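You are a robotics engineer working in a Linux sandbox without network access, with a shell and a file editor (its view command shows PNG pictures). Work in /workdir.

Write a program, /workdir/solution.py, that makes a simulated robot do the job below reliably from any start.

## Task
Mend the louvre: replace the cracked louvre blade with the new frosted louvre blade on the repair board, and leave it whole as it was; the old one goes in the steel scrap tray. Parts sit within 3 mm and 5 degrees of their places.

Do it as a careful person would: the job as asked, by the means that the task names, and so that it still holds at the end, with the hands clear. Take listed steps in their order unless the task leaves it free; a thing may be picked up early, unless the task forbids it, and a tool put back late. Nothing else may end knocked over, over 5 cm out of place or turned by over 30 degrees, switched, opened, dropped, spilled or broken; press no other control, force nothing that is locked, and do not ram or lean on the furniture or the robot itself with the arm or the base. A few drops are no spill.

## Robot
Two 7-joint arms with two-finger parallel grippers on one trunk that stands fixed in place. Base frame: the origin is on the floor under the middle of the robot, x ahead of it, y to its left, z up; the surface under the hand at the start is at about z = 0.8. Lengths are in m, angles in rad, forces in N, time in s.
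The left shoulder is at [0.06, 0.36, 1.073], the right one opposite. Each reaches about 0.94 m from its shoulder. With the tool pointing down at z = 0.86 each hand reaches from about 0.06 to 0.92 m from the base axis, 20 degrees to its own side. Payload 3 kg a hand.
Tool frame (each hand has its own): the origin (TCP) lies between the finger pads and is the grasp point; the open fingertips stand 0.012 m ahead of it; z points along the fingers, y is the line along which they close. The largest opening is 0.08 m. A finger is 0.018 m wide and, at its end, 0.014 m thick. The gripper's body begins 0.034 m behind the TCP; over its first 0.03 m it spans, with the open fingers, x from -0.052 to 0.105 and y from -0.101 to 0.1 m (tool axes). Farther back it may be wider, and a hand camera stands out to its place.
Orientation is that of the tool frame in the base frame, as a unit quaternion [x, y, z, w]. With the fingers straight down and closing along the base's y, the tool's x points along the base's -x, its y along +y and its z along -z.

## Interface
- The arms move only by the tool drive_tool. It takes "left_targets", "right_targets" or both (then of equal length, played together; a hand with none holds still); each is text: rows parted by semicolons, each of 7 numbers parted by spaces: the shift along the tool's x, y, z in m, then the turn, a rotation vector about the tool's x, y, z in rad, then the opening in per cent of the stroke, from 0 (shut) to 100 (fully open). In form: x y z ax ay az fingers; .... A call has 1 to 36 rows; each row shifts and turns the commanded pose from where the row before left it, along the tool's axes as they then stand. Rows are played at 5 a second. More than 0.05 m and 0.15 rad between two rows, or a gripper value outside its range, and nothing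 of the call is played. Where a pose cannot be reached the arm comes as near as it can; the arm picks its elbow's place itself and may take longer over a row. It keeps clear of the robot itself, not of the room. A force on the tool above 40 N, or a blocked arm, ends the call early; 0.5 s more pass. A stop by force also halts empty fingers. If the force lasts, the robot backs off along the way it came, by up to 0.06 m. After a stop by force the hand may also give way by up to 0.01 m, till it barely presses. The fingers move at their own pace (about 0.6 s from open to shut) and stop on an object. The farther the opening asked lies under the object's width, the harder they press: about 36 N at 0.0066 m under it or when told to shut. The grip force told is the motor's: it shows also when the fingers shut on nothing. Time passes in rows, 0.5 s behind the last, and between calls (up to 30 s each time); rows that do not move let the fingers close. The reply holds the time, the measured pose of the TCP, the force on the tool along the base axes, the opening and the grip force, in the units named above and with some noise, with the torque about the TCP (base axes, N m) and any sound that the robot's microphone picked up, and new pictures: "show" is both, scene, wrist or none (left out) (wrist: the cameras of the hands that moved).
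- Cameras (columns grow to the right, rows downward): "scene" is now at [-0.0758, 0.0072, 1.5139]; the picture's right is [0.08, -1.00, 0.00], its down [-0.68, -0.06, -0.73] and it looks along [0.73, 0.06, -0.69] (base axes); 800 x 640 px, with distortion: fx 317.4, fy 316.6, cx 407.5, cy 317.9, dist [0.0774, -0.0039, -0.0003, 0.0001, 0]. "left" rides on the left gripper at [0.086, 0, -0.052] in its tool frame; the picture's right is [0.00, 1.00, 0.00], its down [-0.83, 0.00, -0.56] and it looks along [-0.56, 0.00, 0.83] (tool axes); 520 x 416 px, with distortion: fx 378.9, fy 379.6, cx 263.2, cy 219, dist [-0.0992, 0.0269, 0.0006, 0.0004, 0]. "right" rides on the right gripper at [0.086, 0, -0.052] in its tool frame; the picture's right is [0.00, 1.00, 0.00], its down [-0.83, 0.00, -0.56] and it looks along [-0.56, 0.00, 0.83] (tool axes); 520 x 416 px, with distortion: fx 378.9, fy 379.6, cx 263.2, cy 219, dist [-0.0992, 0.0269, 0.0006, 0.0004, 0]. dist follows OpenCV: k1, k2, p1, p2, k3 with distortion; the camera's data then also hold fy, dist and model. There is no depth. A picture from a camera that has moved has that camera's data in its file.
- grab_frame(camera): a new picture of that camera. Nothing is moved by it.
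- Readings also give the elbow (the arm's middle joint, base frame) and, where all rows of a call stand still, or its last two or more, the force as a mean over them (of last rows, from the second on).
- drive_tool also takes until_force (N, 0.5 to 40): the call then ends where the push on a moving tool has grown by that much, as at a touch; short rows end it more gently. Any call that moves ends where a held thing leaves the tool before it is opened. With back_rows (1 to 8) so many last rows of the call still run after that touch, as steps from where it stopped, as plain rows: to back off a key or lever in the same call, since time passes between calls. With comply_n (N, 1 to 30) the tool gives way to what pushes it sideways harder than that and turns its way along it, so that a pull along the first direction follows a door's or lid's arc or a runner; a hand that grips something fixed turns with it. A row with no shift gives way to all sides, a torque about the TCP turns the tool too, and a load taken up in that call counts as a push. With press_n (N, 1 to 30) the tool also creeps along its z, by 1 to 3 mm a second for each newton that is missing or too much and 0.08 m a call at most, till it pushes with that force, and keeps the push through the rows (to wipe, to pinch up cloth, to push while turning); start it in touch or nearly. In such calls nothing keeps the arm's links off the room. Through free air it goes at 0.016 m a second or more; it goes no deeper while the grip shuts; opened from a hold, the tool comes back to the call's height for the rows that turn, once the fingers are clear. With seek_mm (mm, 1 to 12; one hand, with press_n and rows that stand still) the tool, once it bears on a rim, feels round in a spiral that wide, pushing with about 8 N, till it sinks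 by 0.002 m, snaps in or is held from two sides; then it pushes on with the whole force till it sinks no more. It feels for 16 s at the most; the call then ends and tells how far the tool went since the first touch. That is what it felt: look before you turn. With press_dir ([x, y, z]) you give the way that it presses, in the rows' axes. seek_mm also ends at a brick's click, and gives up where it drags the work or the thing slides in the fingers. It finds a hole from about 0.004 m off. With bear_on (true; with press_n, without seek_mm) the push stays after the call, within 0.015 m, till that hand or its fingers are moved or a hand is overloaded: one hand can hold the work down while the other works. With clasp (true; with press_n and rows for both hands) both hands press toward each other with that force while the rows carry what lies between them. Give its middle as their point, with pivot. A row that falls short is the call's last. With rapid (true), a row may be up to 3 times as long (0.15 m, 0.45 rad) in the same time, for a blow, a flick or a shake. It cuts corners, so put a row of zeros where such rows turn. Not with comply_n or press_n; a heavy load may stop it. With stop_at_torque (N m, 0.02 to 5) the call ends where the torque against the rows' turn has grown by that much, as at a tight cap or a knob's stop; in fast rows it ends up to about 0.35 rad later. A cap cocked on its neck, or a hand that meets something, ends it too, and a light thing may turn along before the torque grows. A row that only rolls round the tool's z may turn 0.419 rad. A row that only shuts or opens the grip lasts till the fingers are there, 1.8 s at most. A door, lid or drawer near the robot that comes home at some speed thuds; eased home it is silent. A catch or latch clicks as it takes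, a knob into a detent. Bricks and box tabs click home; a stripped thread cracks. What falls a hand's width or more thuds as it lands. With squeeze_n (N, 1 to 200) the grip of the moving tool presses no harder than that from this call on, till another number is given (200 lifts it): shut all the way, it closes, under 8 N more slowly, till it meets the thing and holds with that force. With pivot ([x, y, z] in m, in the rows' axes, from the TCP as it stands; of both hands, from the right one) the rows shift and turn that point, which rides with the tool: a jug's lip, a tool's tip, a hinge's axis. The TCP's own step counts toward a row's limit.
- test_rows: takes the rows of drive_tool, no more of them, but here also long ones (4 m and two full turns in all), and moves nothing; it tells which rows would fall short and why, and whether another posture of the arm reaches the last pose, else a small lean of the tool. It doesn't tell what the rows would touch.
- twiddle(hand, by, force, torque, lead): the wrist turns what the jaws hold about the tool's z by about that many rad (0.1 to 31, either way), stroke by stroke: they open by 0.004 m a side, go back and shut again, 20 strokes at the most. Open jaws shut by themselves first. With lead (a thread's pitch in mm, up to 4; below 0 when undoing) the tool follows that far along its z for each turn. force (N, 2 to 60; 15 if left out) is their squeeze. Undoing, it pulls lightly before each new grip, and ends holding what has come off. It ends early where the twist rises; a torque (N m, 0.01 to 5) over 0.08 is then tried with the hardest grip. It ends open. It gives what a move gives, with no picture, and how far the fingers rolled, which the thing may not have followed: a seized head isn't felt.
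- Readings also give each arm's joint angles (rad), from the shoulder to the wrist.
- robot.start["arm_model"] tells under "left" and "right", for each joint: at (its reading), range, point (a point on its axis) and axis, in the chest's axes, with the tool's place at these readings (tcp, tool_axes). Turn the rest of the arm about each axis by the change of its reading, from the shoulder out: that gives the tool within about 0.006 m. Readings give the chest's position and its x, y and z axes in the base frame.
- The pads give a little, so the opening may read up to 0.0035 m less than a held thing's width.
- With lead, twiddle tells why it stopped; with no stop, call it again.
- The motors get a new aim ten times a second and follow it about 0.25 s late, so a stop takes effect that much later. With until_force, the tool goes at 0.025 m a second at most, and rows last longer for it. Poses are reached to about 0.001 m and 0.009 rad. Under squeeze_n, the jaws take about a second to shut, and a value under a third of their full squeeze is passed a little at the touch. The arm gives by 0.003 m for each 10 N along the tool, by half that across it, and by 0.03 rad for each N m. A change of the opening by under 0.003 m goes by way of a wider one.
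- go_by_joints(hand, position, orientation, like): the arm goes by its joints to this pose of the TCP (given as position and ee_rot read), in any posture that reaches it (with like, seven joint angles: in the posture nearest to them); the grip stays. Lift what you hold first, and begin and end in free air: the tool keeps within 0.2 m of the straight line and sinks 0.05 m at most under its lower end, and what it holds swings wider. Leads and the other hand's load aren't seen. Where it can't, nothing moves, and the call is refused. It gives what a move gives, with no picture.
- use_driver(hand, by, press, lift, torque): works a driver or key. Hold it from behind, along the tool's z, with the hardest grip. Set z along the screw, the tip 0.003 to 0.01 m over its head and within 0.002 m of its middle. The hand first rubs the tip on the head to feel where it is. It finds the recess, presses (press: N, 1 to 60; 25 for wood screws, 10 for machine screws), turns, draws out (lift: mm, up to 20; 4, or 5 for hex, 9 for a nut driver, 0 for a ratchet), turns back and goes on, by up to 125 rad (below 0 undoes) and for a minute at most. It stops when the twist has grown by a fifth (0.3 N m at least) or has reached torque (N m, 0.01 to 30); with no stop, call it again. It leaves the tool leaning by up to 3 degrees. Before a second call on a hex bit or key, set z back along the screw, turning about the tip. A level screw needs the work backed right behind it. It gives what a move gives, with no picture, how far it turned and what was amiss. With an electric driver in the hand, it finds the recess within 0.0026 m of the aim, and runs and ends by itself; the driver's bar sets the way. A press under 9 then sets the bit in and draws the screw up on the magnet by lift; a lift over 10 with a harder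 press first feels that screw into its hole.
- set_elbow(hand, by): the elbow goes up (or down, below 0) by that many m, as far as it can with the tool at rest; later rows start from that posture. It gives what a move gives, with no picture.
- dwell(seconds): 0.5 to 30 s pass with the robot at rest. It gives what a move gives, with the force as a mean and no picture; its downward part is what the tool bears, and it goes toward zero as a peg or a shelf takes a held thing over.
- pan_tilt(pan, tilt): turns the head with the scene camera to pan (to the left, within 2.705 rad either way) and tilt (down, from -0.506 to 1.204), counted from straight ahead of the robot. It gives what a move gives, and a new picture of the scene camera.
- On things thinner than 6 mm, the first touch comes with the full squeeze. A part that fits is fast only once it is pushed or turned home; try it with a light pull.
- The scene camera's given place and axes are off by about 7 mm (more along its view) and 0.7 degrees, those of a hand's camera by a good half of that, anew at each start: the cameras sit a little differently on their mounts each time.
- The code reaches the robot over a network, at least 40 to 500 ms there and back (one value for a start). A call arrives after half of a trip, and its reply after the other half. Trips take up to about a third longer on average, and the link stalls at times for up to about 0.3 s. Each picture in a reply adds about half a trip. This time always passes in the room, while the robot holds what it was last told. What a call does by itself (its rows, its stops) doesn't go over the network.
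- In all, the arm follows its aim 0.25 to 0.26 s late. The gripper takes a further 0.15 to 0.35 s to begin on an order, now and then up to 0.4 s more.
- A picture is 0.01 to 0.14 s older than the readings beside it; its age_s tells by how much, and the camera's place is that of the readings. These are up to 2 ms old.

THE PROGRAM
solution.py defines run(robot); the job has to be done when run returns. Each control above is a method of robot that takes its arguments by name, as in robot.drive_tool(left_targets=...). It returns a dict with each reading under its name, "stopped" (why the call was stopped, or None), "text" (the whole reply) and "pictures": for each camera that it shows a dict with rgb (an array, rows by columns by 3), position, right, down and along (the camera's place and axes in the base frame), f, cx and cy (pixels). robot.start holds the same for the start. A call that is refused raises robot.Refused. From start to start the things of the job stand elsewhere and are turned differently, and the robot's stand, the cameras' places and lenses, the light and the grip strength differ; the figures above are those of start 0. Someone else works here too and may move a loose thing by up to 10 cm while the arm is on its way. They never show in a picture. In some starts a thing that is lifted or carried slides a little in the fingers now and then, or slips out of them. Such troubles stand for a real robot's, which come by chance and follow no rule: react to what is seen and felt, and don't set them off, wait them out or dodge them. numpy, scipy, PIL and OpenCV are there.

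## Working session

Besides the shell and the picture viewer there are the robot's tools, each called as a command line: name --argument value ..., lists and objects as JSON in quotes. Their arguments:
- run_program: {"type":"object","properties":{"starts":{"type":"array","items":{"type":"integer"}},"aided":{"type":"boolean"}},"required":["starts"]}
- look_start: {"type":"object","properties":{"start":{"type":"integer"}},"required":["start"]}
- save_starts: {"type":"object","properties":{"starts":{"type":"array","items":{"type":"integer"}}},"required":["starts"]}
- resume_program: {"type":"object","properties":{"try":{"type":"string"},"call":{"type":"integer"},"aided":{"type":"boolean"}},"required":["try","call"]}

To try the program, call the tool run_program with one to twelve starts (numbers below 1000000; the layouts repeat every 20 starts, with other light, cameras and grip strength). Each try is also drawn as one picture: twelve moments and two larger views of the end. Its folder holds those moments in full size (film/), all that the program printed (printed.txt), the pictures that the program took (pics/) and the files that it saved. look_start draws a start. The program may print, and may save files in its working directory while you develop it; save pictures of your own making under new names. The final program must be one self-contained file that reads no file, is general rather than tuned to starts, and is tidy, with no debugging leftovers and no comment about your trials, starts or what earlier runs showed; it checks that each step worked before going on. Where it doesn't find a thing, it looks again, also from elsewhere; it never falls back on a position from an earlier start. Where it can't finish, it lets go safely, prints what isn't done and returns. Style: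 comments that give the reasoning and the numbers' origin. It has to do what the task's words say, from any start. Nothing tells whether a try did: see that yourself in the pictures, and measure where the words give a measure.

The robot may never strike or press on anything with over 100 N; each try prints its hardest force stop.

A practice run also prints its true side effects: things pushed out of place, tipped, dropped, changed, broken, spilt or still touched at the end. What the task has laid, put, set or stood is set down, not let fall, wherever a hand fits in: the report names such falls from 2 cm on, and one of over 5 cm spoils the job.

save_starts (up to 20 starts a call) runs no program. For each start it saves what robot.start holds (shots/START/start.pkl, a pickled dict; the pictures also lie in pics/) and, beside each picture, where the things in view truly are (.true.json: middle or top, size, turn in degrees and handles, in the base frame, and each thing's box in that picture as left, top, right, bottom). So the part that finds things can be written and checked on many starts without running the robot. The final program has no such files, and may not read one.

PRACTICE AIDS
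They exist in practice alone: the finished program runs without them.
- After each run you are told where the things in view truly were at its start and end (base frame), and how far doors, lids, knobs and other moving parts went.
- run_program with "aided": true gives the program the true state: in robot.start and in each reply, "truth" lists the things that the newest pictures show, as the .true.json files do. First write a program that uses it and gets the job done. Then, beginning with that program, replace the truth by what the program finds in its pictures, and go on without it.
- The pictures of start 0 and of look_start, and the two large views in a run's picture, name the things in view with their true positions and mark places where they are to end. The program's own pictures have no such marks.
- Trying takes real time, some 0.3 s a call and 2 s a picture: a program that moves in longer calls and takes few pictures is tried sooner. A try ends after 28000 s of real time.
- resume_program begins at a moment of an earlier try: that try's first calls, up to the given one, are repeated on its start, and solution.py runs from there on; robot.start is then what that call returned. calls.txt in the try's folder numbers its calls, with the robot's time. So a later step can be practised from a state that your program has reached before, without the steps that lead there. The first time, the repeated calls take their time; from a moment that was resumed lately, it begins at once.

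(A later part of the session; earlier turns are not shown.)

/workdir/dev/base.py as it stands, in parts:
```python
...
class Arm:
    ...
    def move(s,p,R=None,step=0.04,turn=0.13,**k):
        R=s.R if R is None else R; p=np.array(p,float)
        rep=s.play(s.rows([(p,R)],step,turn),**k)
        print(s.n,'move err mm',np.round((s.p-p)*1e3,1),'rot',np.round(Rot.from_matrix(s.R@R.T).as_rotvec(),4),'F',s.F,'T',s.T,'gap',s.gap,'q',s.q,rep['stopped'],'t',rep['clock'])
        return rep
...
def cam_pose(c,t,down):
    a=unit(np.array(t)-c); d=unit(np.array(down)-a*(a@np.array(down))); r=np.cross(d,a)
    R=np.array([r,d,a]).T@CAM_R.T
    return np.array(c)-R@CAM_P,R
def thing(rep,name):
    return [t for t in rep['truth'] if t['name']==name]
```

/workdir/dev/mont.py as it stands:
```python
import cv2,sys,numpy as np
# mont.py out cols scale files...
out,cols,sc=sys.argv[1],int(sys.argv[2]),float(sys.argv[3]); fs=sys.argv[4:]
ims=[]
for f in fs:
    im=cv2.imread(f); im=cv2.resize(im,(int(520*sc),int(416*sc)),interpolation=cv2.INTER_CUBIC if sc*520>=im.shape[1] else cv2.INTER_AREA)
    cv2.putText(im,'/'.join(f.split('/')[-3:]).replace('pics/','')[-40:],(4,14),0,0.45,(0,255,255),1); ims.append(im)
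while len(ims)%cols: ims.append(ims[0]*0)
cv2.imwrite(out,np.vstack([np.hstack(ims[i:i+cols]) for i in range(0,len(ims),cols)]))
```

View /workdir/v/a.png

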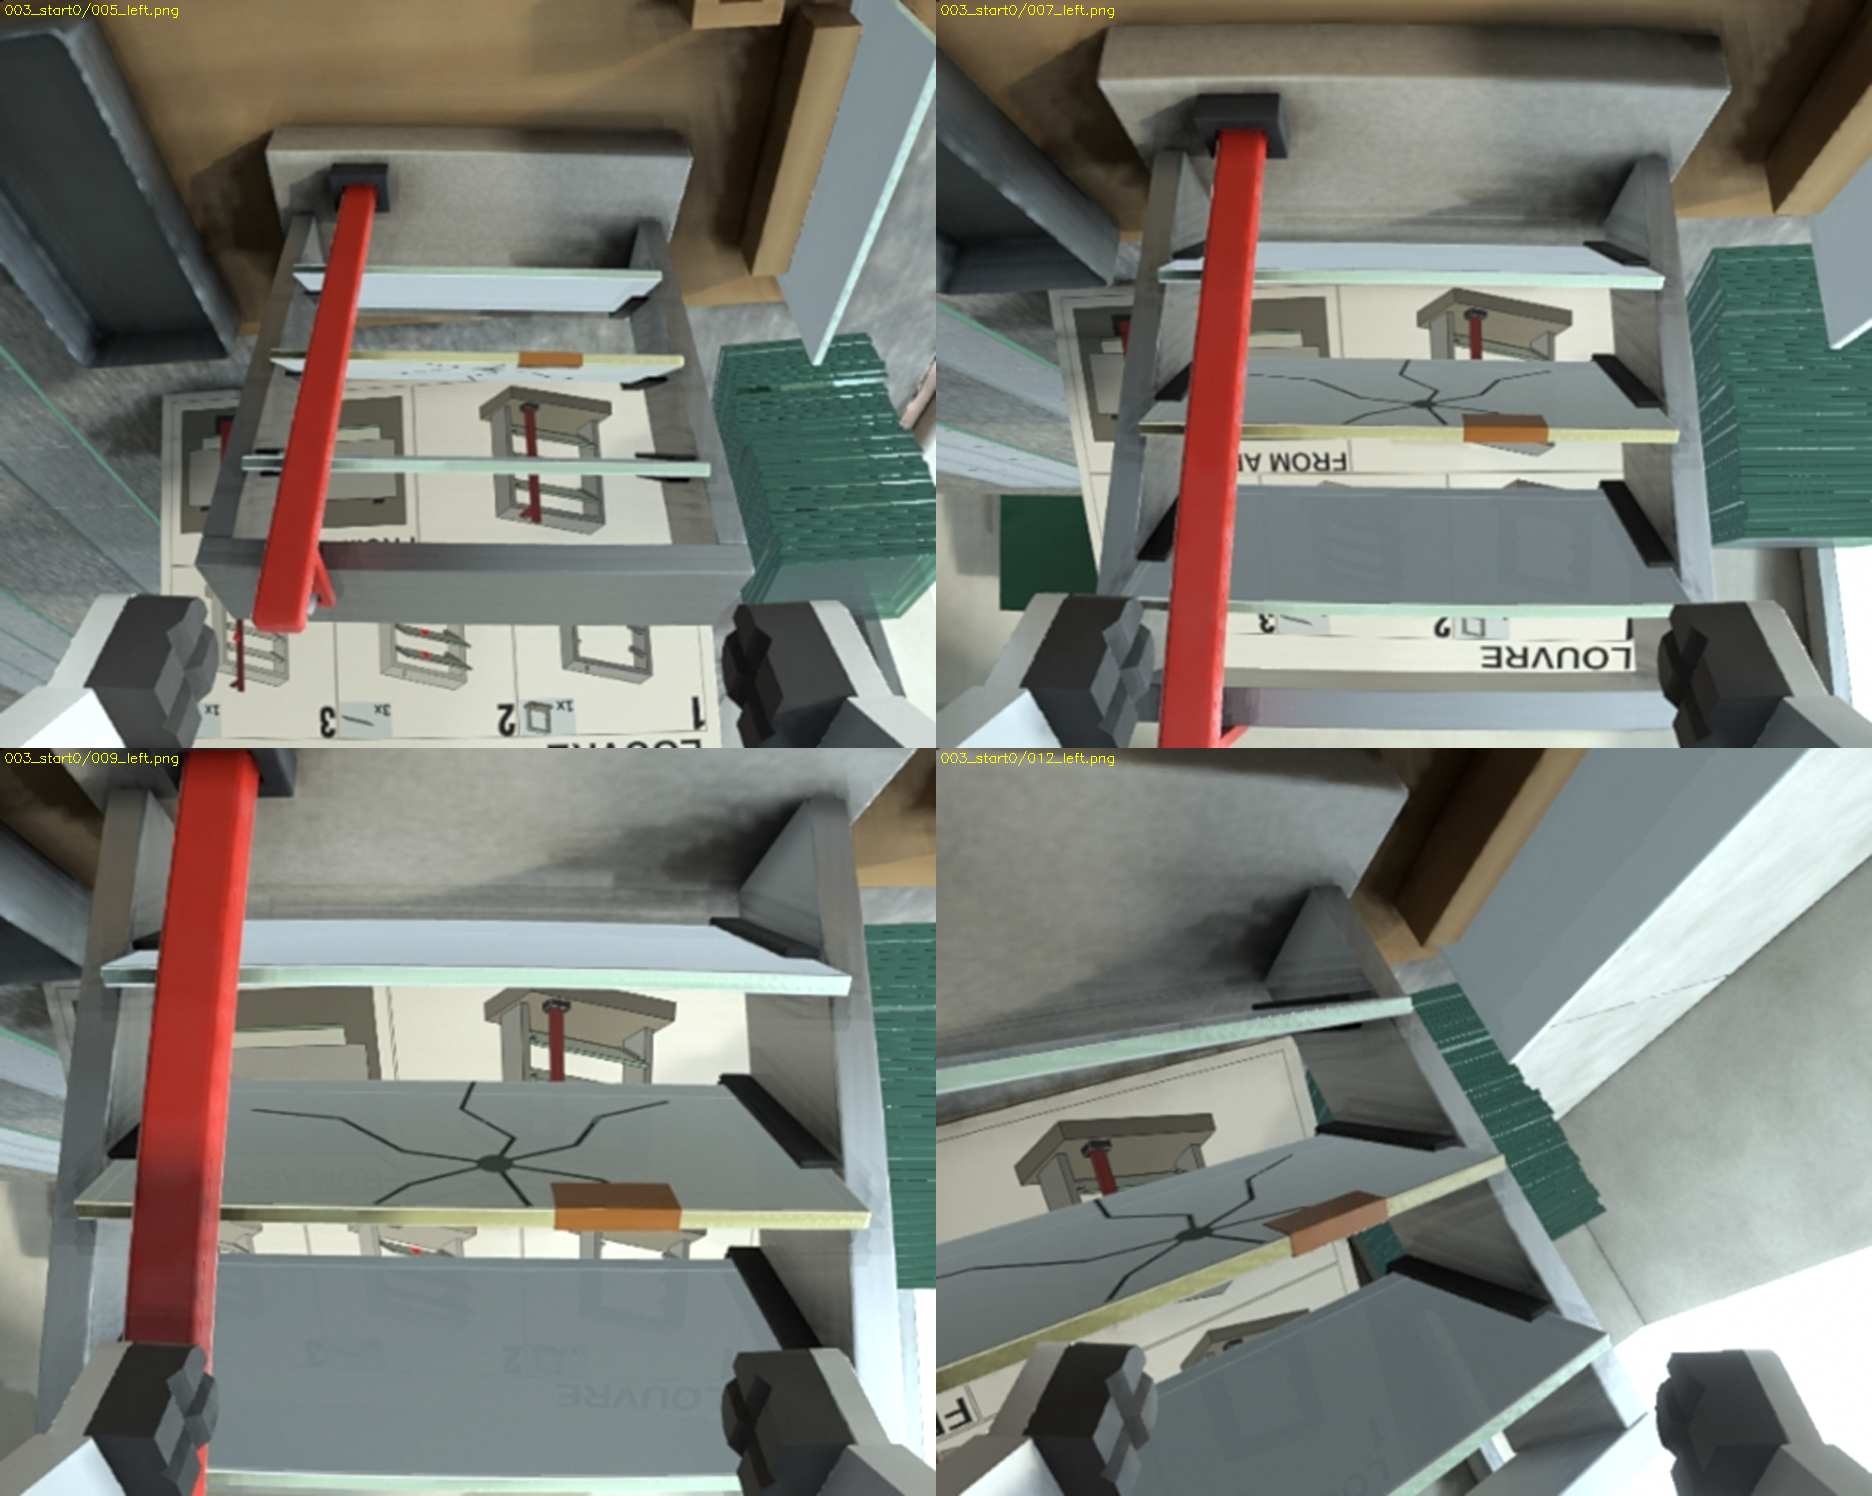

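View /workdir/v/b.png

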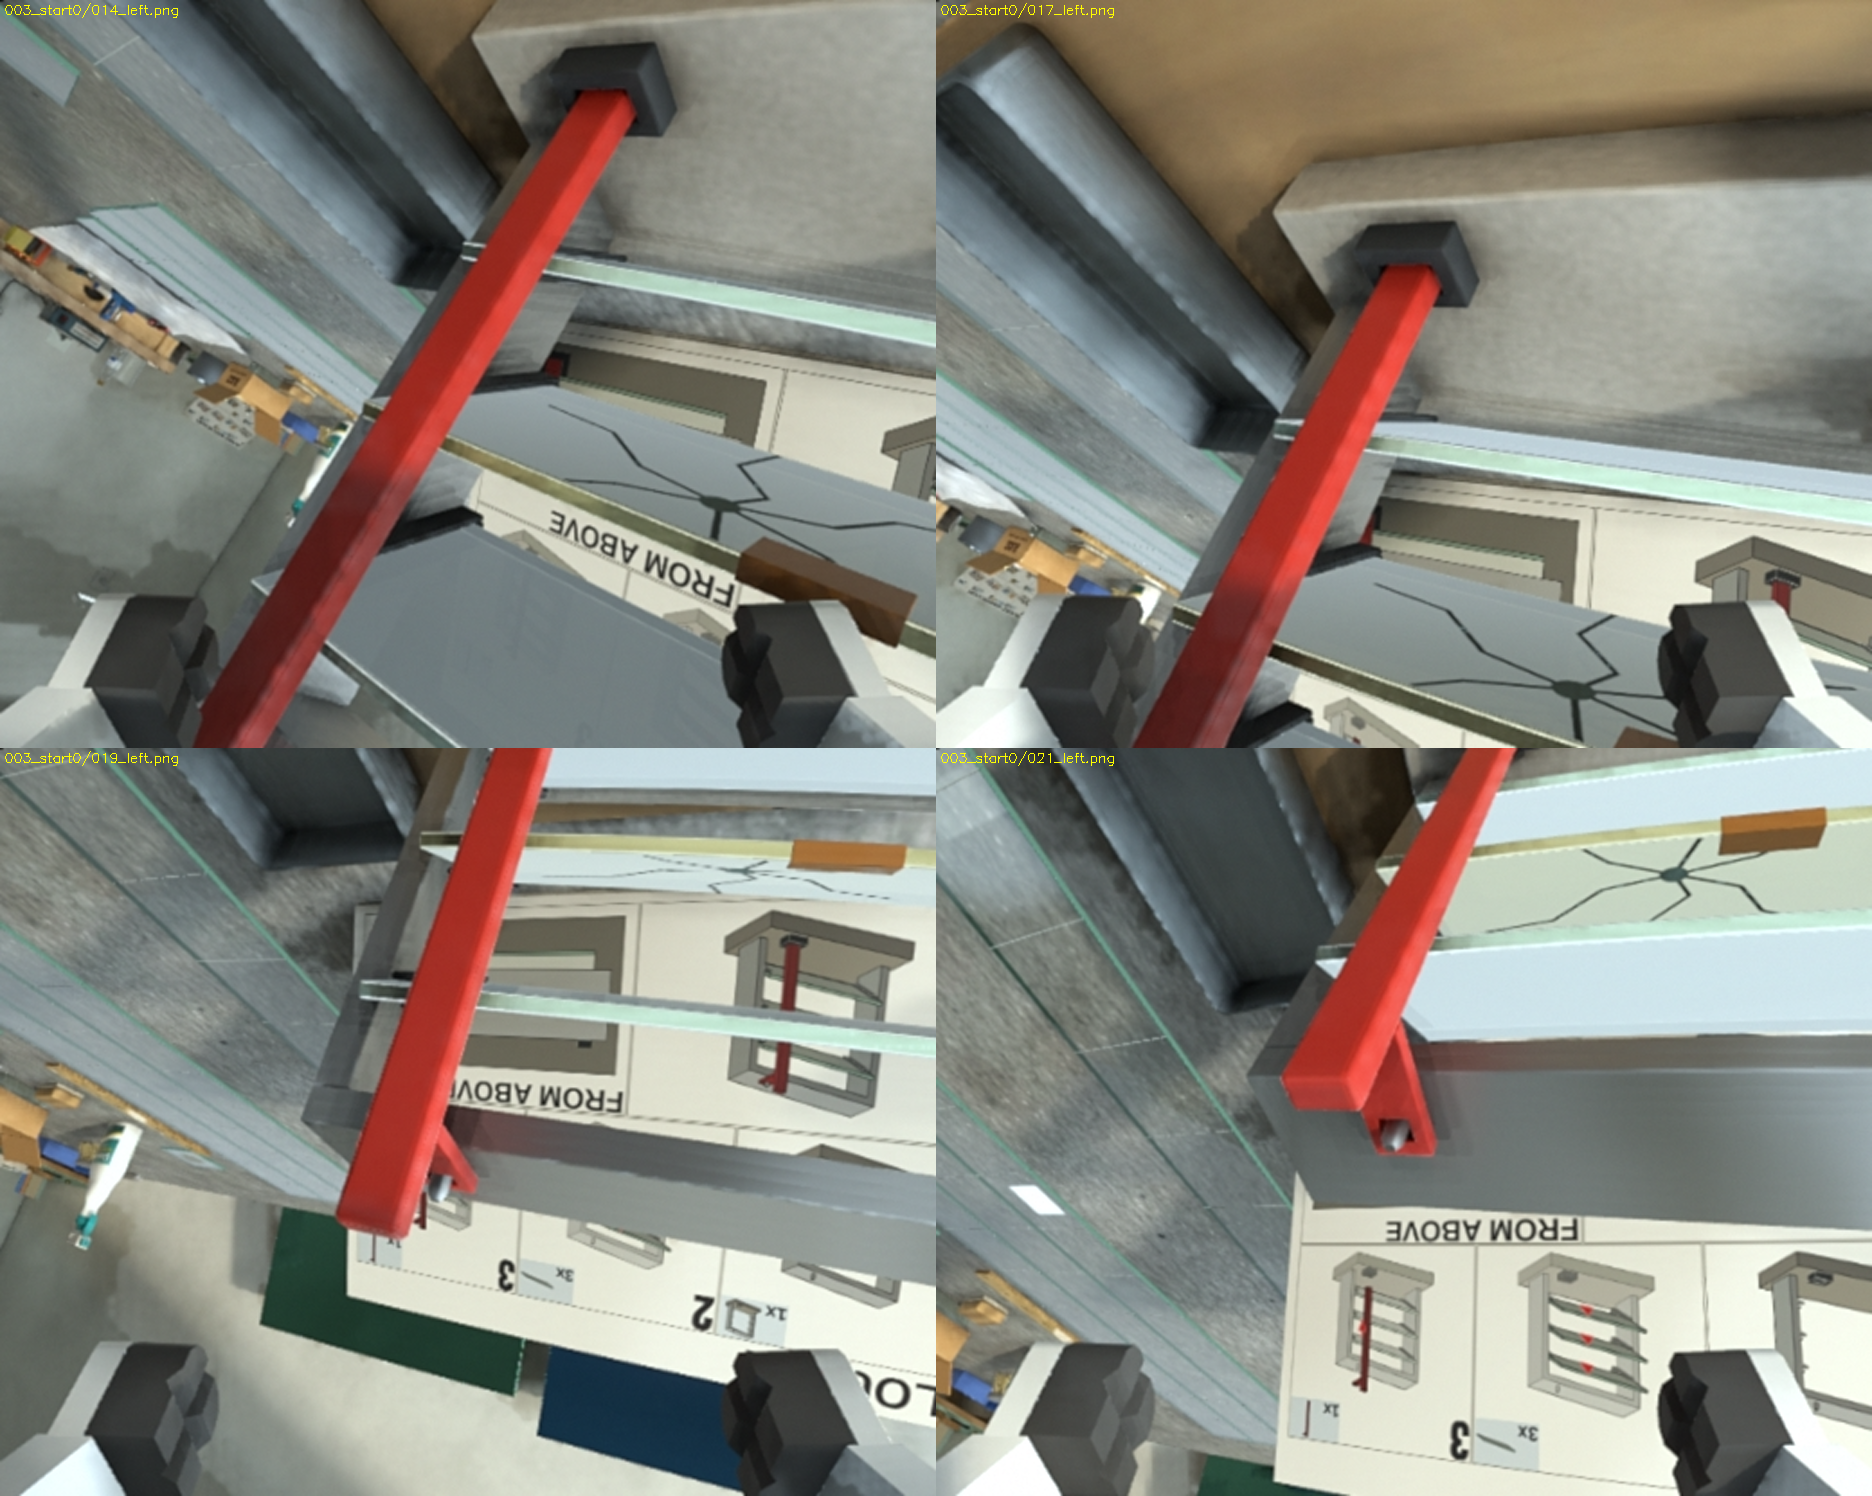

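View /workdir/v/c.png

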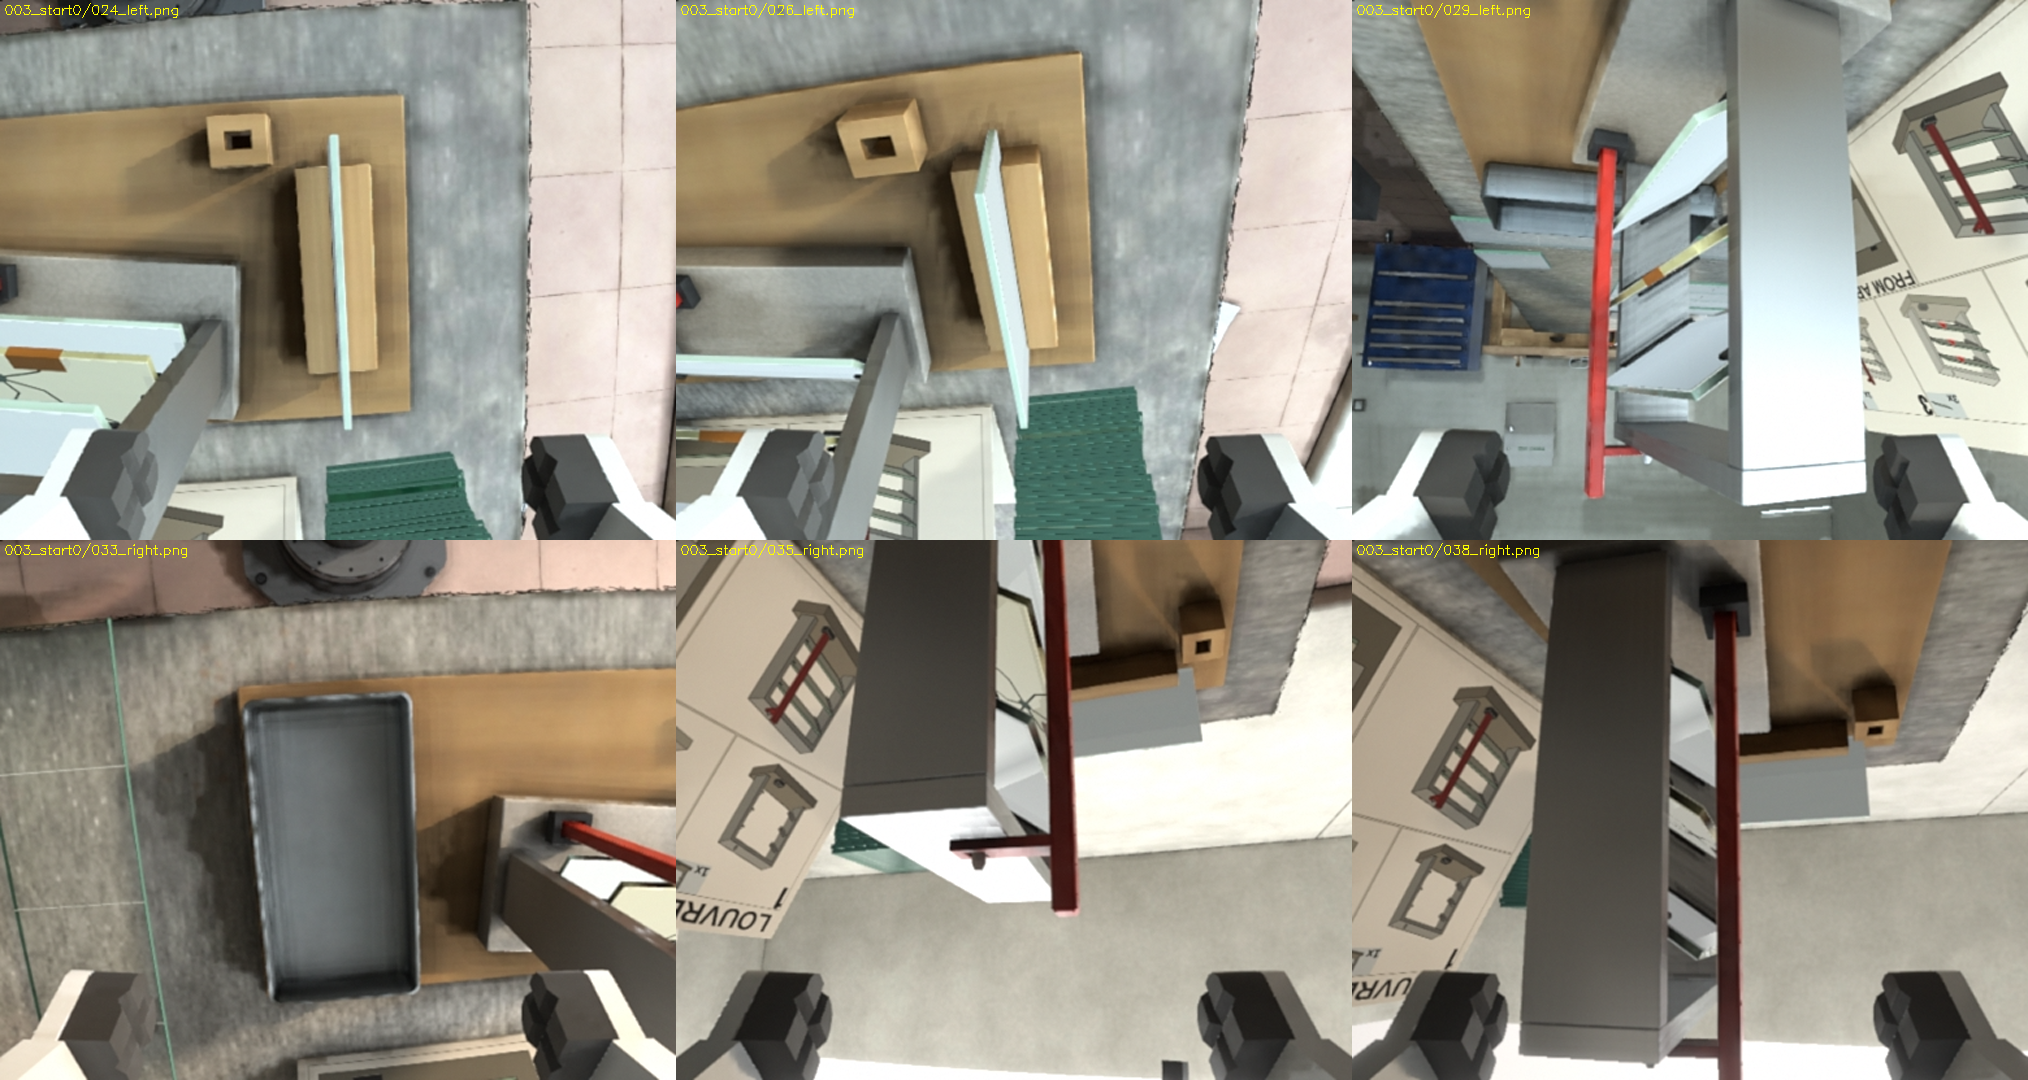

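```bash
cd /workdir; cat > dev/tools.py <<'EOF'
import numpy as np, cv2, json
from scipy.spatial.transform import Rotation as Rot
def load(f):
    d=json.load(open(f[:-4]+'.json')); d={k:(np.array(v) if isinstance(v,list) else v) for k,v in d.items()}
    d['rgb']=cv2.imread(f)[:,:,::-1].copy(); return d
def K(d): return np.array([[d['f'],0,d['cx']],[0,d['fy'],d['cy']],[0,0,1]])
def Rc(d): return np.array([d['right'],d['down'],d['along']]).T
def ray(d,px):
    n=cv2.undistortPoints(np.array(px,float).reshape(-1,1,2),K(d),np.array(d['dist'],float)).reshape(-1,2)
    r=np.c_[n,np.ones(len(n))]@Rc(d).T; return r/np.linalg.norm(r,axis=1)[:,None]
def proj(d,P):
    q=(np.atleast_2d(P)-d['position'])@Rc(d)
    return cv2.projectPoints(q,np.zeros(3),np.zeros(3),K(d),np.array(d['dist'],float))[0].reshape(-1,2)
def tri(obs):
    A=np.zeros((3,3)); b=np.zeros(3)
    for d,px in obs:
        r=ray(d,px)[0]; M=np.eye(3)-np.outer(r,r); A+=M; b+=M@d['position']
    P=np.linalg.solve(A,b); return P,[np.round(np.linalg.norm(proj(d,P)[0]-px),1) for d,px in obs]
def Rz(a): return Rot.from_rotvec([0,0,a]).as_matrix()
def zoom(im,x0,y0,x1,y1,s,gamma=1.0,step=10):
    c=im[y0:y1,x0:x1]
    c=(255*(c/255.)**gamma).astype(np.uint8)
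    c=cv2.resize(c,None,fx=s,fy=s,interpolation=cv2.INTER_CUBIC)
    for x in range((x0+step-1)//step*step,x1,step):
        X=int((x-x0+.5)*s); cv2.line(c,(X,0),(X,6),(0,255,255),1); cv2.putText(c,str(x),(X-10,18),0,0.35,(0,255,255),1)
    for y in range((y0+step-1)//step*step,y1,step):
        Y=int((y-y0+.5)*s); cv2.line(c,(0,Y),(6,Y),(0,255,255),1); cv2.putText(c,str(y),(8,Y+4),0,0.35,(0,255,255),1)
    return c
EOF
cat > dev/t1.py <<'EOF'
from tools import *
np.set_printoptions(suppress=True,precision=1)
P='../runs/003_start0/pics/'
T={5:('left',0,0,1.8),7:('left',936,0,1.8),9:('left',0,748,1.8),12:('left',936,748,1.8),14:('left',0,0,1.8),17:('left',936,0,1.8),19:('left',0,748,1.8),21:('left',936,748,1.8),
24:('left',0,0,1.3),26:('left',676,0,1.3),29:('left',1352,0,1.3),33:('right',0,540,1.3),35:('right',676,540,1.3),38:('right',1352,540,1.3)}
D={k:load(P+'%03d_%s.png'%(k,v[0])) for k,v in T.items()}
C=np.array([.575,.14,0]); F=Rz(np.radians(-7))
def t(name,*o):
    obs=[(D[k],(np.array([x-T[k][1],y-T[k][2]])+.5)/T[k][3]-.5) for k,x,y in o]
    p,e=tri(obs); print(name,F.T@(p-C)*1e3,e)
t('base top front R',(5,266,151),(7,1098,77),(14,472,36),(17,1274,208))
t('base top front L',(5,692,158),(7,1731,87),(12,1409,792),(24,240,265),(26,906,248))
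t('head top front R',(5,196,567),(19,302,1116),(21,1249,1075))
t('head top back R',(21,1318,1206),(35,842,818))
t('mid blade L top',(5,683,366),(7,1678,442),(9,869,1228),(12,1503,1167))
t('mid blade R top',(5,271,359),(7,1140,436),(9,78,1218),(19,421,847))
t('jamb L inner front bottom',(7,1640,156),(9,812,799),(12,1313,886))
t('jamb L outer front bottom',(7,1665,157),(9,846,800),(12,1341,888))
t('jamb L inner back bottom',(7,1605,217),(9,739,890),(12,1266,980))
t('rail mid L front low outer',(7,1659,402),(9,843,1162),(12,1456,1143))
t('rail mid L front inner',(7,1634,406),(9,805,1167),(12,1435,1150))
t('rail mid L back inner',(7,1592,356),(9,719,1078),(12,1318,1127))
t('socket top front R',(7,1196,115),(14,550,76),(17,1355,247))
t('socket top front L',(7,1279,115),(14,641,75),(17,1446,245))
t('socket top back L',(7,1286,157),(14,661,136),(17,1468,306))
t('socket bot front L',(7,1279,94),(14,658,43),(17,1456,222))
t('keeper top front R',(5,254,620),(19,338,1213),(21,1283,1076))
t('keeper top front L',(5,303,622),(19,405,1226),(21,1352,1076))
t('pin tip',(19,433,1198),(21,1390,1148))
t('tab top back L',(5,334,606),(19,476,1192),(21,1434,1155))
t('block top 1',(24,208,115),(26,838,121))
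t('block top 2',(24,270,113),(26,908,117))
t('block top 3',(24,273,164),(26,921,170))
t('block top 4',(24,211,167),(26,851,178))
t('hole 1',(24,224,129),(26,859,137))
t('hole 3',(24,253,150),(26,894,157))
t('new top near',(24,333,136),(26,979,195))
t('new top far',(24,348,428),(26,1022,427))
t('rack 1',(24,296,169),(26,952,171))
t('rack 2',(24,371,165),(26,1041,164))
t('rack 3',(24,378,371),(26,1058,347))
t('board 1',(24,403,97),(26,1081,55))
t('board 2',(24,409,410),(26,1095,362))
EOF
cd dev; python3 t1.py
```

```text
base top front R [ -58.  -108.9  832.7] [np.float64(0.2), np.float64(2.1), np.float64(2.9), np.float64(0.4)]
base top front L [-57.8 114.5 830.2] [np.float64(4.8), np.float64(6.4), np.float64(5.4), np.float64(1.4), np.float64(12.3)]
head top front R [ -17.3 -103.2 1043. ] [np.float64(0.8), np.float64(0.5), np.float64(0.5)]
head top back R [  36.2 -101.7 1045.2] [np.float64(0.2), np.float64(0.2)]
mid blade L top [-27.1  90.9 953.4] [np.float64(0.2), np.float64(0.9), np.float64(1.6), np.float64(2.0)]
mid blade R top [-28.6 -89.5 952.3] [np.float64(1.2), np.float64(0.8), np.float64(1.8), np.float64(2.2)]
jamb L inner front bottom [-17.   93.  835.5] [np.float64(0.6), np.float64(2.3), np.float64(1.2)]
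jamb L outer front bottom [-18.8 102.3 837.3] [np.float64(0.7), np.float64(0.8), np.float64(0.6)]
jamb L inner back bottom [ 31.6  91.4 835.9] [np.float64(0.9), np.float64(1.1), np.float64(0.1)]
rail mid L front low outer [-16.5  90.5 937.4] [np.float64(1.6), np.float64(3.6), np.float64(1.3)]
rail mid L front inner [-17.3  80.7 938.5] [np.float64(1.3), np.float64(2.6), np.float64(1.0)]
rail mid L back inner [ 29.2  78.9 903.8] [np.float64(1.0), np.float64(0.7), np.float64(1.5)]
socket top front R [-51.1 -75.1 844.8] [np.float64(2.7), np.float64(3.5), np.float64(0.8)]
socket top front L [-50.2 -46.1 844.7] [np.float64(2.6), np.float64(4.3), np.float64(1.1)]
socket top back L [-28.5 -46.8 845.9] [np.float64(1.2), np.float64(1.5), np.float64(0.2)]
socket bot front L [-50.5 -46.3 834.9] [np.float64(1.2), np.float64(0.9), np.float64(1.2)]
keeper top front R [ -43.1  -69.1 1072.7] [np.float64(0.4), np.float64(0.7), np.float64(0.4)]
keeper top front L [ -42.5  -53.7 1072.7] [np.float64(0.2), np.float64(2.3), np.float64(2.4)]
pin tip [  -3.7  -62.9 1055.9] [np.float64(0.4), np.float64(0.5)]
tab top back L [   6.3  -54.9 1048.9] [np.float64(0.9), np.float64(1.1), np.float64(0.6)]
block top 1 [-159.2   93.9  835.2] [np.float64(0.1), np.float64(0.1)]
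block top 2 [-161.8  135.2  840.3] [np.float64(0.8), np.float64(1.0)]
block top 3 [-129.1  137.3  836.5] [np.float64(1.2), np.float64(1.4)]
block top 4 [-125.5   95.6  837.6] [np.float64(1.4), np.float64(1.7)]
hole 1 [-150.4  104.9  837.4] [np.float64(0.4), np.float64(0.5)]
hole 3 [-137.8  123.5  837.6] [np.float64(1.5), np.float64(1.9)]
new top near [-144.   176.3  894.9] [np.float64(0.4), np.float64(0.5)]
new top far [ 31.6 193.  896.2] [np.float64(0.9), np.float64(0.9)]
rack 1 [-126.2  153.6  832.3] [np.float64(0.2), np.float64(0.2)]
rack 2 [-131.2  205.   835.1] [np.float64(0.2), np.float64(0.2)]
rack 3 [ 17.6 218.9 834.2] [np.float64(0.2), np.float64(0.3)]
board 1 [-182.7  228.2  804. ] [np.float64(0.5), np.float64(0.7)]
board 2 [ 61.1 251.3 809.6] [np.float64(0.8), np.float64(0.8)]
```

```bash
cd /workdir; cat runs/003_start0/calls.txt | head -20; cat > dev/e2.py <<'EOF'
def run(robot):
    fr=thing(robot.start,'louvre frame')[0]; C=np.array(fr['centre'])*[1,1,0]; F=Rz(np.radians(fr['yaw']+90))
    W=lambda *p: C+F@np.array(p)
    L=Arm(robot,'left'); R=Arm(robot,'right')
    def look(A,c,t,down=(1,0,1)):
        p,Q=cam_pose(W(*c),W(*t),F@np.array(down))
        A.move(p,Q); robot.dwell(seconds=0.5); rep=robot.grab_frame(camera=A.n)
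    D=np.diag([-1.,1,-1])
    # hands look at each other
    L.move([0.35,0.2,1.25],Rz(np.pi/2)@D)
    R.move([0.35,-0.15,1.3],D)
    for c in ([0.35,-0.12,1.29],[0.25,-0.1,1.27]):
        p,Q=cam_pose(np.array(c),[0.35,0.2,1.29],[0,0,1]); R.move(p,Q); robot.grab_frame(camera='right')
    robot.grab_frame(camera='scene')
    L.open=0; L.move([0.35,0.2,1.25],D)
    p,Q=cam_pose(np.array([0.35,-0.1,1.28]),[0.35,0.2,1.29],[0,0,1]); R.move(p,Q); robot.grab_frame(camera='right'); robot.grab_frame(camera='left');robot.grab_frame(camera='scene')
    L.open=100
    R.move([0.4,-0.35,1.25],D)
    look(L,(-0.27,0.0,1.2),(0,0,0.96))
    look(L,(-0.27,0.0,1.02),(0,0,0.95))
    look(L,(-0.22,0.12,1.0),(0,0,0.95))
    look(L,(-0.22,0.12,1.2),(0,0,0.96),(0,1,0.5))
    look(L,(-0.10,0.05,1.3),(0,0,0.98))
    look(L,(-0.2,0.25,1.15),(-0.02,0.1,0.88))
    L.move([0.35,0.45,1.25],D)
    look(R,(-0.27,-0.05,1.2),(0,0,0.96))
    look(R,(-0.22,-0.12,1.0),(0,0,0.95))
    look(R,(-0.15,-0.2,1.2),(0,0,0.96),(0,-1,0.5))
    look(R,(-0.1,-0.3,1.05),(0,-0.05,0.95),(0,0,1))
    look(R,(-0.15,-0.25,1.15),(-0.04,-0.22,0.82))
EOF
cat dev/base.py dev/e2.py > solution.py
```

```text
1 1.9 s drive_tool
2 4.8 s drive_tool
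3 7.0 s drive_tool
4 7.3 s grab_frame
5 9.8 s drive_tool
6 10.0 s grab_frame
7 11.5 s drive_tool
8 11.8 s grab_frame
9 14.1 s drive_tool
10 14.4 s grab_frame
11 17.9 s drive_tool
12 18.1 s grab_frame
13 19.9 s drive_tool
14 20.2 s grab_frame
15 22.0 s drive_tool
16 22.3 s grab_frame
17 23.8 s drive_tool
18 24.1 s grab_frame
19 26.3 s drive_tool
20 26.6 s grab_frame
```

run_program --starts '[0]' --aided true

```text
start 0: the program ran to its end; ended at 73 s after 47 calls; force stops 0; side effects: none; picture: runs/004_start0/film.png
truly, at the start (base frame, m): louvre frame middle [0.575, 0.14, 0.933], turned -97.0 degrees; frosted louvre blade middle [0.575, 0.14, 0.874], turned -97.0 degrees; frosted louvre blade middle [0.541, 0.33, 0.857], turned -1.0 degrees; frosted louvre blade middle [0.575, 0.14, 0.986], turned -97.0 degrees; red keeper bar middle [0.546, 0.081, 0.956], turned -97.0 degrees; cracked louvre blade middle [0.575, 0.14, 0.93], turned -97.0 degrees; steel scrap tray top [0.533, -0.09, 0.813], turned -91.0 degrees; top square of the stack middle [0.775, 0.365, 0.973], turned -89.0 degrees; stacked glass square middle [0.777, 0.365, 0.968], turned -90.0 degrees; stacked glass square middle [0.774, 0.367, 0.963], turned -90.0 degrees; stacked glass square middle [0.774, 0.366, 0.958], turned -90.0 degrees; stacked glass square middle [0.774, 0.364, 0.953], turned -89.0 degrees; stacked glass square middle [0.774, 0.365, 0.948], turned -89.0 degrees; stacked glass square middle [0.774, 0.365, 0.943], turned -89.0 degrees; stacked glass square middle [0.772, 0.365, 0.938], turned -89.0 degrees; stacked glass square middle [0.773, 0.365, 0.933], turned -89.0 degrees
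truly, at the end (base frame, m): louvre frame middle [0.575, 0.14, 0.933], turned -97.0 degrees; frosted louvre blade middle [0.575, 0.14, 0.874], turned -97.0 degrees; frosted louvre blade middle [0.541, 0.33, 0.857], turned -1.0 degrees; frosted louvre blade middle [0.575, 0.14, 0.986], turned -97.0 degrees; red keeper bar middle [0.546, 0.081, 0.956], turned -97.0 degrees; cracked louvre blade middle [0.575, 0.14, 0.93], turned -97.0 degrees; steel scrap tray top [0.533, -0.09, 0.813], turned -91.0 degrees; steel scrap tray middle [0.533, -0.09, 0.826], turned -91.0 degrees; second square of the single glass strip middle [0.511, -0.299, 0.802], turned -91.0 degrees; first square of the single glass strip middle [0.402, -0.297, 0.802], turned -91.0 degrees; repair board middle [0.537, 0.115, 0.819], turned -91.0 degrees; third square of the single glass strip middle [0.62, -0.301, 0.802], turned -91.0 degrees; leaflet middle [0.818, 0.073, 0.933], turned -90.0 degrees; fourth square of the single glass strip middle [0.729, -0.302, 0.802], turned -91.0 degrees
5
right move err mm [-0.2  0.6 -1. ] rot [-0.0088 -0.0035  0.0094] F [ 0.5  0.4 -0.8] T [-0.01 -0.01 -0.03] gap 0.0801 q [1.14, -0.716, -0.325, 2.372, 0.627, 0.771, -1.077] None t 16.9
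right move err mm [-2.8 -0.9 -1. ] rot [ 0.008  0.008 -0.004] F [ 0.3 -0.1 -0.3] T [ 0.02  0.03 -0.03] gap 0.0801 q [0.202, -0.679, -0.12, 2.236, -0.068, 1.59, 0.112] None t 21.9
left move err mm [-0.8  1.6  2.4] rot [0.0029 0.0005 0.0016] F [0.  0.5 0.6] T [ 0.04 -0.01  0.03] gap 0.08 q [0.305, -0.679, 0.213, 2.492, 0.047, 1.089, 0.349] None t 23.2
left move err mm [ 1.6  0.2 -1.5] rot [ 0.0045 -0.0024  0.0021] F [-0.2  0.1  0.6] T [-0.01 -0.03 -0.01] gap 0.08 q [0.091, -0.682, 0.55, 3.018, -0.091, 0.08, 0.616] None t 26.5
left move err mm [ 0.8 -2.1 -0.3] rot [-0.0105 -0.0069 -0.007 ] F [-0.6 -0.9  0.2] T [0.04 0.03 0.01] gap 0.08 q [1.134, -0.813, -1.243, 2.941, -0.592, 0.054, 0.023] None t 30.1
left move err mm [1.  0.6 0.3] rot [0.0044 0.0104 0.0045] F [-1.1  0.6  0.5] T [-0.01 -0.02  0.01] gap 0.08 q [0.998, -1.066, -0.995, 2.663, 0.049, 0.827, 0.808] None t 34.6
left move err mm [-1.4  0.8 -0.6] rot [-0.0031 -0.0093  0.0005] F [-0.5  0.3 -1.4] T [-0.08  0.03  0.05] gap 0.08 q [2.14, -0.38, -1.576, 1.569, -0.182, 1.792, 0.328] None t 39.1
left move err mm [-1.   0.1 -1.2] rot [0.0008 0.0012 0.0039] F [-1.5 -1.2 -0.2] T [ 0.03  0.   -0.03] gap 0.08 q [1.229, -0.944, -1.091, 2.328, -0.504, 1.361, 0.038] None t 42.7
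left move err mm [ 0.3 -2.1  3.5] rot [ 0.004 -0.002 -0.004] F [-0.5  0.1 -0.1] T [0.04 0.01 0.02] gap 0.08 q [0.796, -1.052, -0.56, 2.25, -0.503, 1.834, 0.347] None t 46.4
right move err mm [-1.   1.2  0.5] rot [-0.0077 -0.0019  0.0014] F [-0.9 -1.6  0. ] T [0.   0.03 0.02] gap 0.0801 q [0.339, -0.047, 0.66, 1.916, -0.161, 1.059, 1.098] None t 50.5
right move err mm [ 2.1  1.  -1.3] rot [ 0.0006  0.0033 -0.0009] F [-0.1 -0.3  0.2] T [-0.02  0.01  0.  ] gap 0.0801 q [-0.906, -0.257, 1.695, 2.553, -0.304, -0.286, 1.096] None t 55.6
right move err mm [-0.8 -0.1 -1.6] rot [ 0.0051 -0.0037  0.0036] F [0.3 0.8 0.2] T [ 0.02 -0.03 -0.02] gap 0.0801 q [-1.196, 1.133, 1.745, 2.548, -0.703, 0.22, 1.749] None t 60.8
right move err mm [ 0.1 -0.   0.3] rot [-0.0033  0.0055  0.0001] F [-0.3  0.1  0.8] T [0.01 0.01 0.02] gap 0.0801 q [-1.162, 1.126, 1.785, 2.454, -1.306, 0.764, 0.316] None t 66.5
right move err mm [-0.8  0.5  0.2] rot [-0.0037 -0.0053 -0.0074] F [0.2 0.4 0.5] T [-0.01 -0.01 -0.01] gap 0.0801 q [-1.004, 0.801, 1.792, 2.091, -0.527, 1.417, 1.094] None t 71.1
```

```bash
cd /workdir; R=$(ls -d runs/* | tail -1); ls $R/pics/*.png
```

```text
runs/004_start0/pics/000_left.png
runs/004_start0/pics/000_right.png
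runs/004_start0/pics/000_scene.png
runs/004_start0/pics/005_right.png
runs/004_start0/pics/008_right.png
runs/004_start0/pics/009_scene.png
runs/004_start0/pics/012_right.png
runs/004_start0/pics/014_left.png
runs/004_start0/pics/015_scene.png
runs/004_start0/pics/020_left.png
runs/004_start0/pics/023_left.png
runs/004_start0/pics/027_left.png
runs/004_start0/pics/031_left.png
runs/004_start0/pics/034_left.png
runs/004_start0/pics/038_left.png
runs/004_start0/pics/043_right.png
runs/004_start0/pics/047_right.png
runs/004_start0/pics/051_right.png
runs/004_start0/pics/055_right.png
runs/004_start0/pics/058_right.png
```

```bash
cd /workdir; P=runs/004_start0/pics; head -8 runs/004_start0/printed.txt; python3 dev/mont.py v/a.png 3 1.3 $P/005_right.png $P/008_right.png $P/009_scene.png $P/012_right.png $P/014_left.png $P/015_scene.png; python3 dev/mont.py v/b.png 4 1.0 $P/0[2-5]*.png
```

```text
left move err mm [ 1.3 -0.7  0.1] rot [0.0042 0.0014 0.    ] F [-0.3  0.2 -0.7] T [-0.03  0.07 -0.02] gap 0.0801 q [-0.14, -0.78, 0.408, 2.234, 0.279, 1.644, 1.751] None t 3.3
right move err mm [-0.8  0.  -1.1] rot [ 0.    -0.004  0.   ] F [ 0.4 -0.3  0.4] T [-0.01  0.03  0.  ] gap 0.0801 q [0.36, -0.593, 0.176, 2.042, 0.098, 1.682, 0.518] None t 5.7
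right move err mm [0.4 1.4 2. ] rot [-0.0014  0.0026 -0.0018] F [ 0.1  0.4 -0.2] T [ 0.04 -0.01  0.03] gap 0.0801 q [1.096, -0.742, -0.316, 2.356, 0.586, 0.836, -1.038] None t 9.4
right move err mm [ 0.9 -1.9 -0.4] rot [ 0.0064 -0.0008 -0.0051] F [-0.3 -0.3  0.1] T [ 0.02 -0.02 -0.01] gap 0.0801 q [0.916, -0.937, 0.051, 2.628, 0.616, 0.496, -0.674] None t 11.3
left move err mm [-1.5  0.5 -0.3] rot [-0.006  0.002 -0.002] F [-0.4  0.1  0.7] T [0.   0.01 0.01] gap 0.0001 q [0.29, -0.71, 0.138, 2.253, 0.096, 1.593, 0.396] None t 15.5
right move err mm [-0.2  0.6 -1. ] rot [-0.0088 -0.0035  0.0094] F [ 0.5  0.4 -0.8] T [-0.01 -0.01 -0.03] gap 0.0801 q [1.14, -0.716, -0.325, 2.372, 0.627, 0.771, -1.077] None t 16.9
right move err mm [-2.8 -0.9 -1. ] rot [ 0.008  0.008 -0.004] F [ 0.3 -0.1 -0.3] T [ 0.02  0.03 -0.03] gap 0.0801 q [0.202, -0.679, -0.12, 2.236, -0.068, 1.59, 0.112] None t 21.9
left move err mm [-0.8  1.6  2.4] rot [0.0029 0.0005 0.0016] F [0.  0.5 0.6] T [ 0.04 -0.01  0.03] gap 0.08 q [0.305, -0.679, 0.213, 2.492, 0.047, 1.089, 0.349] None t 23.2
```

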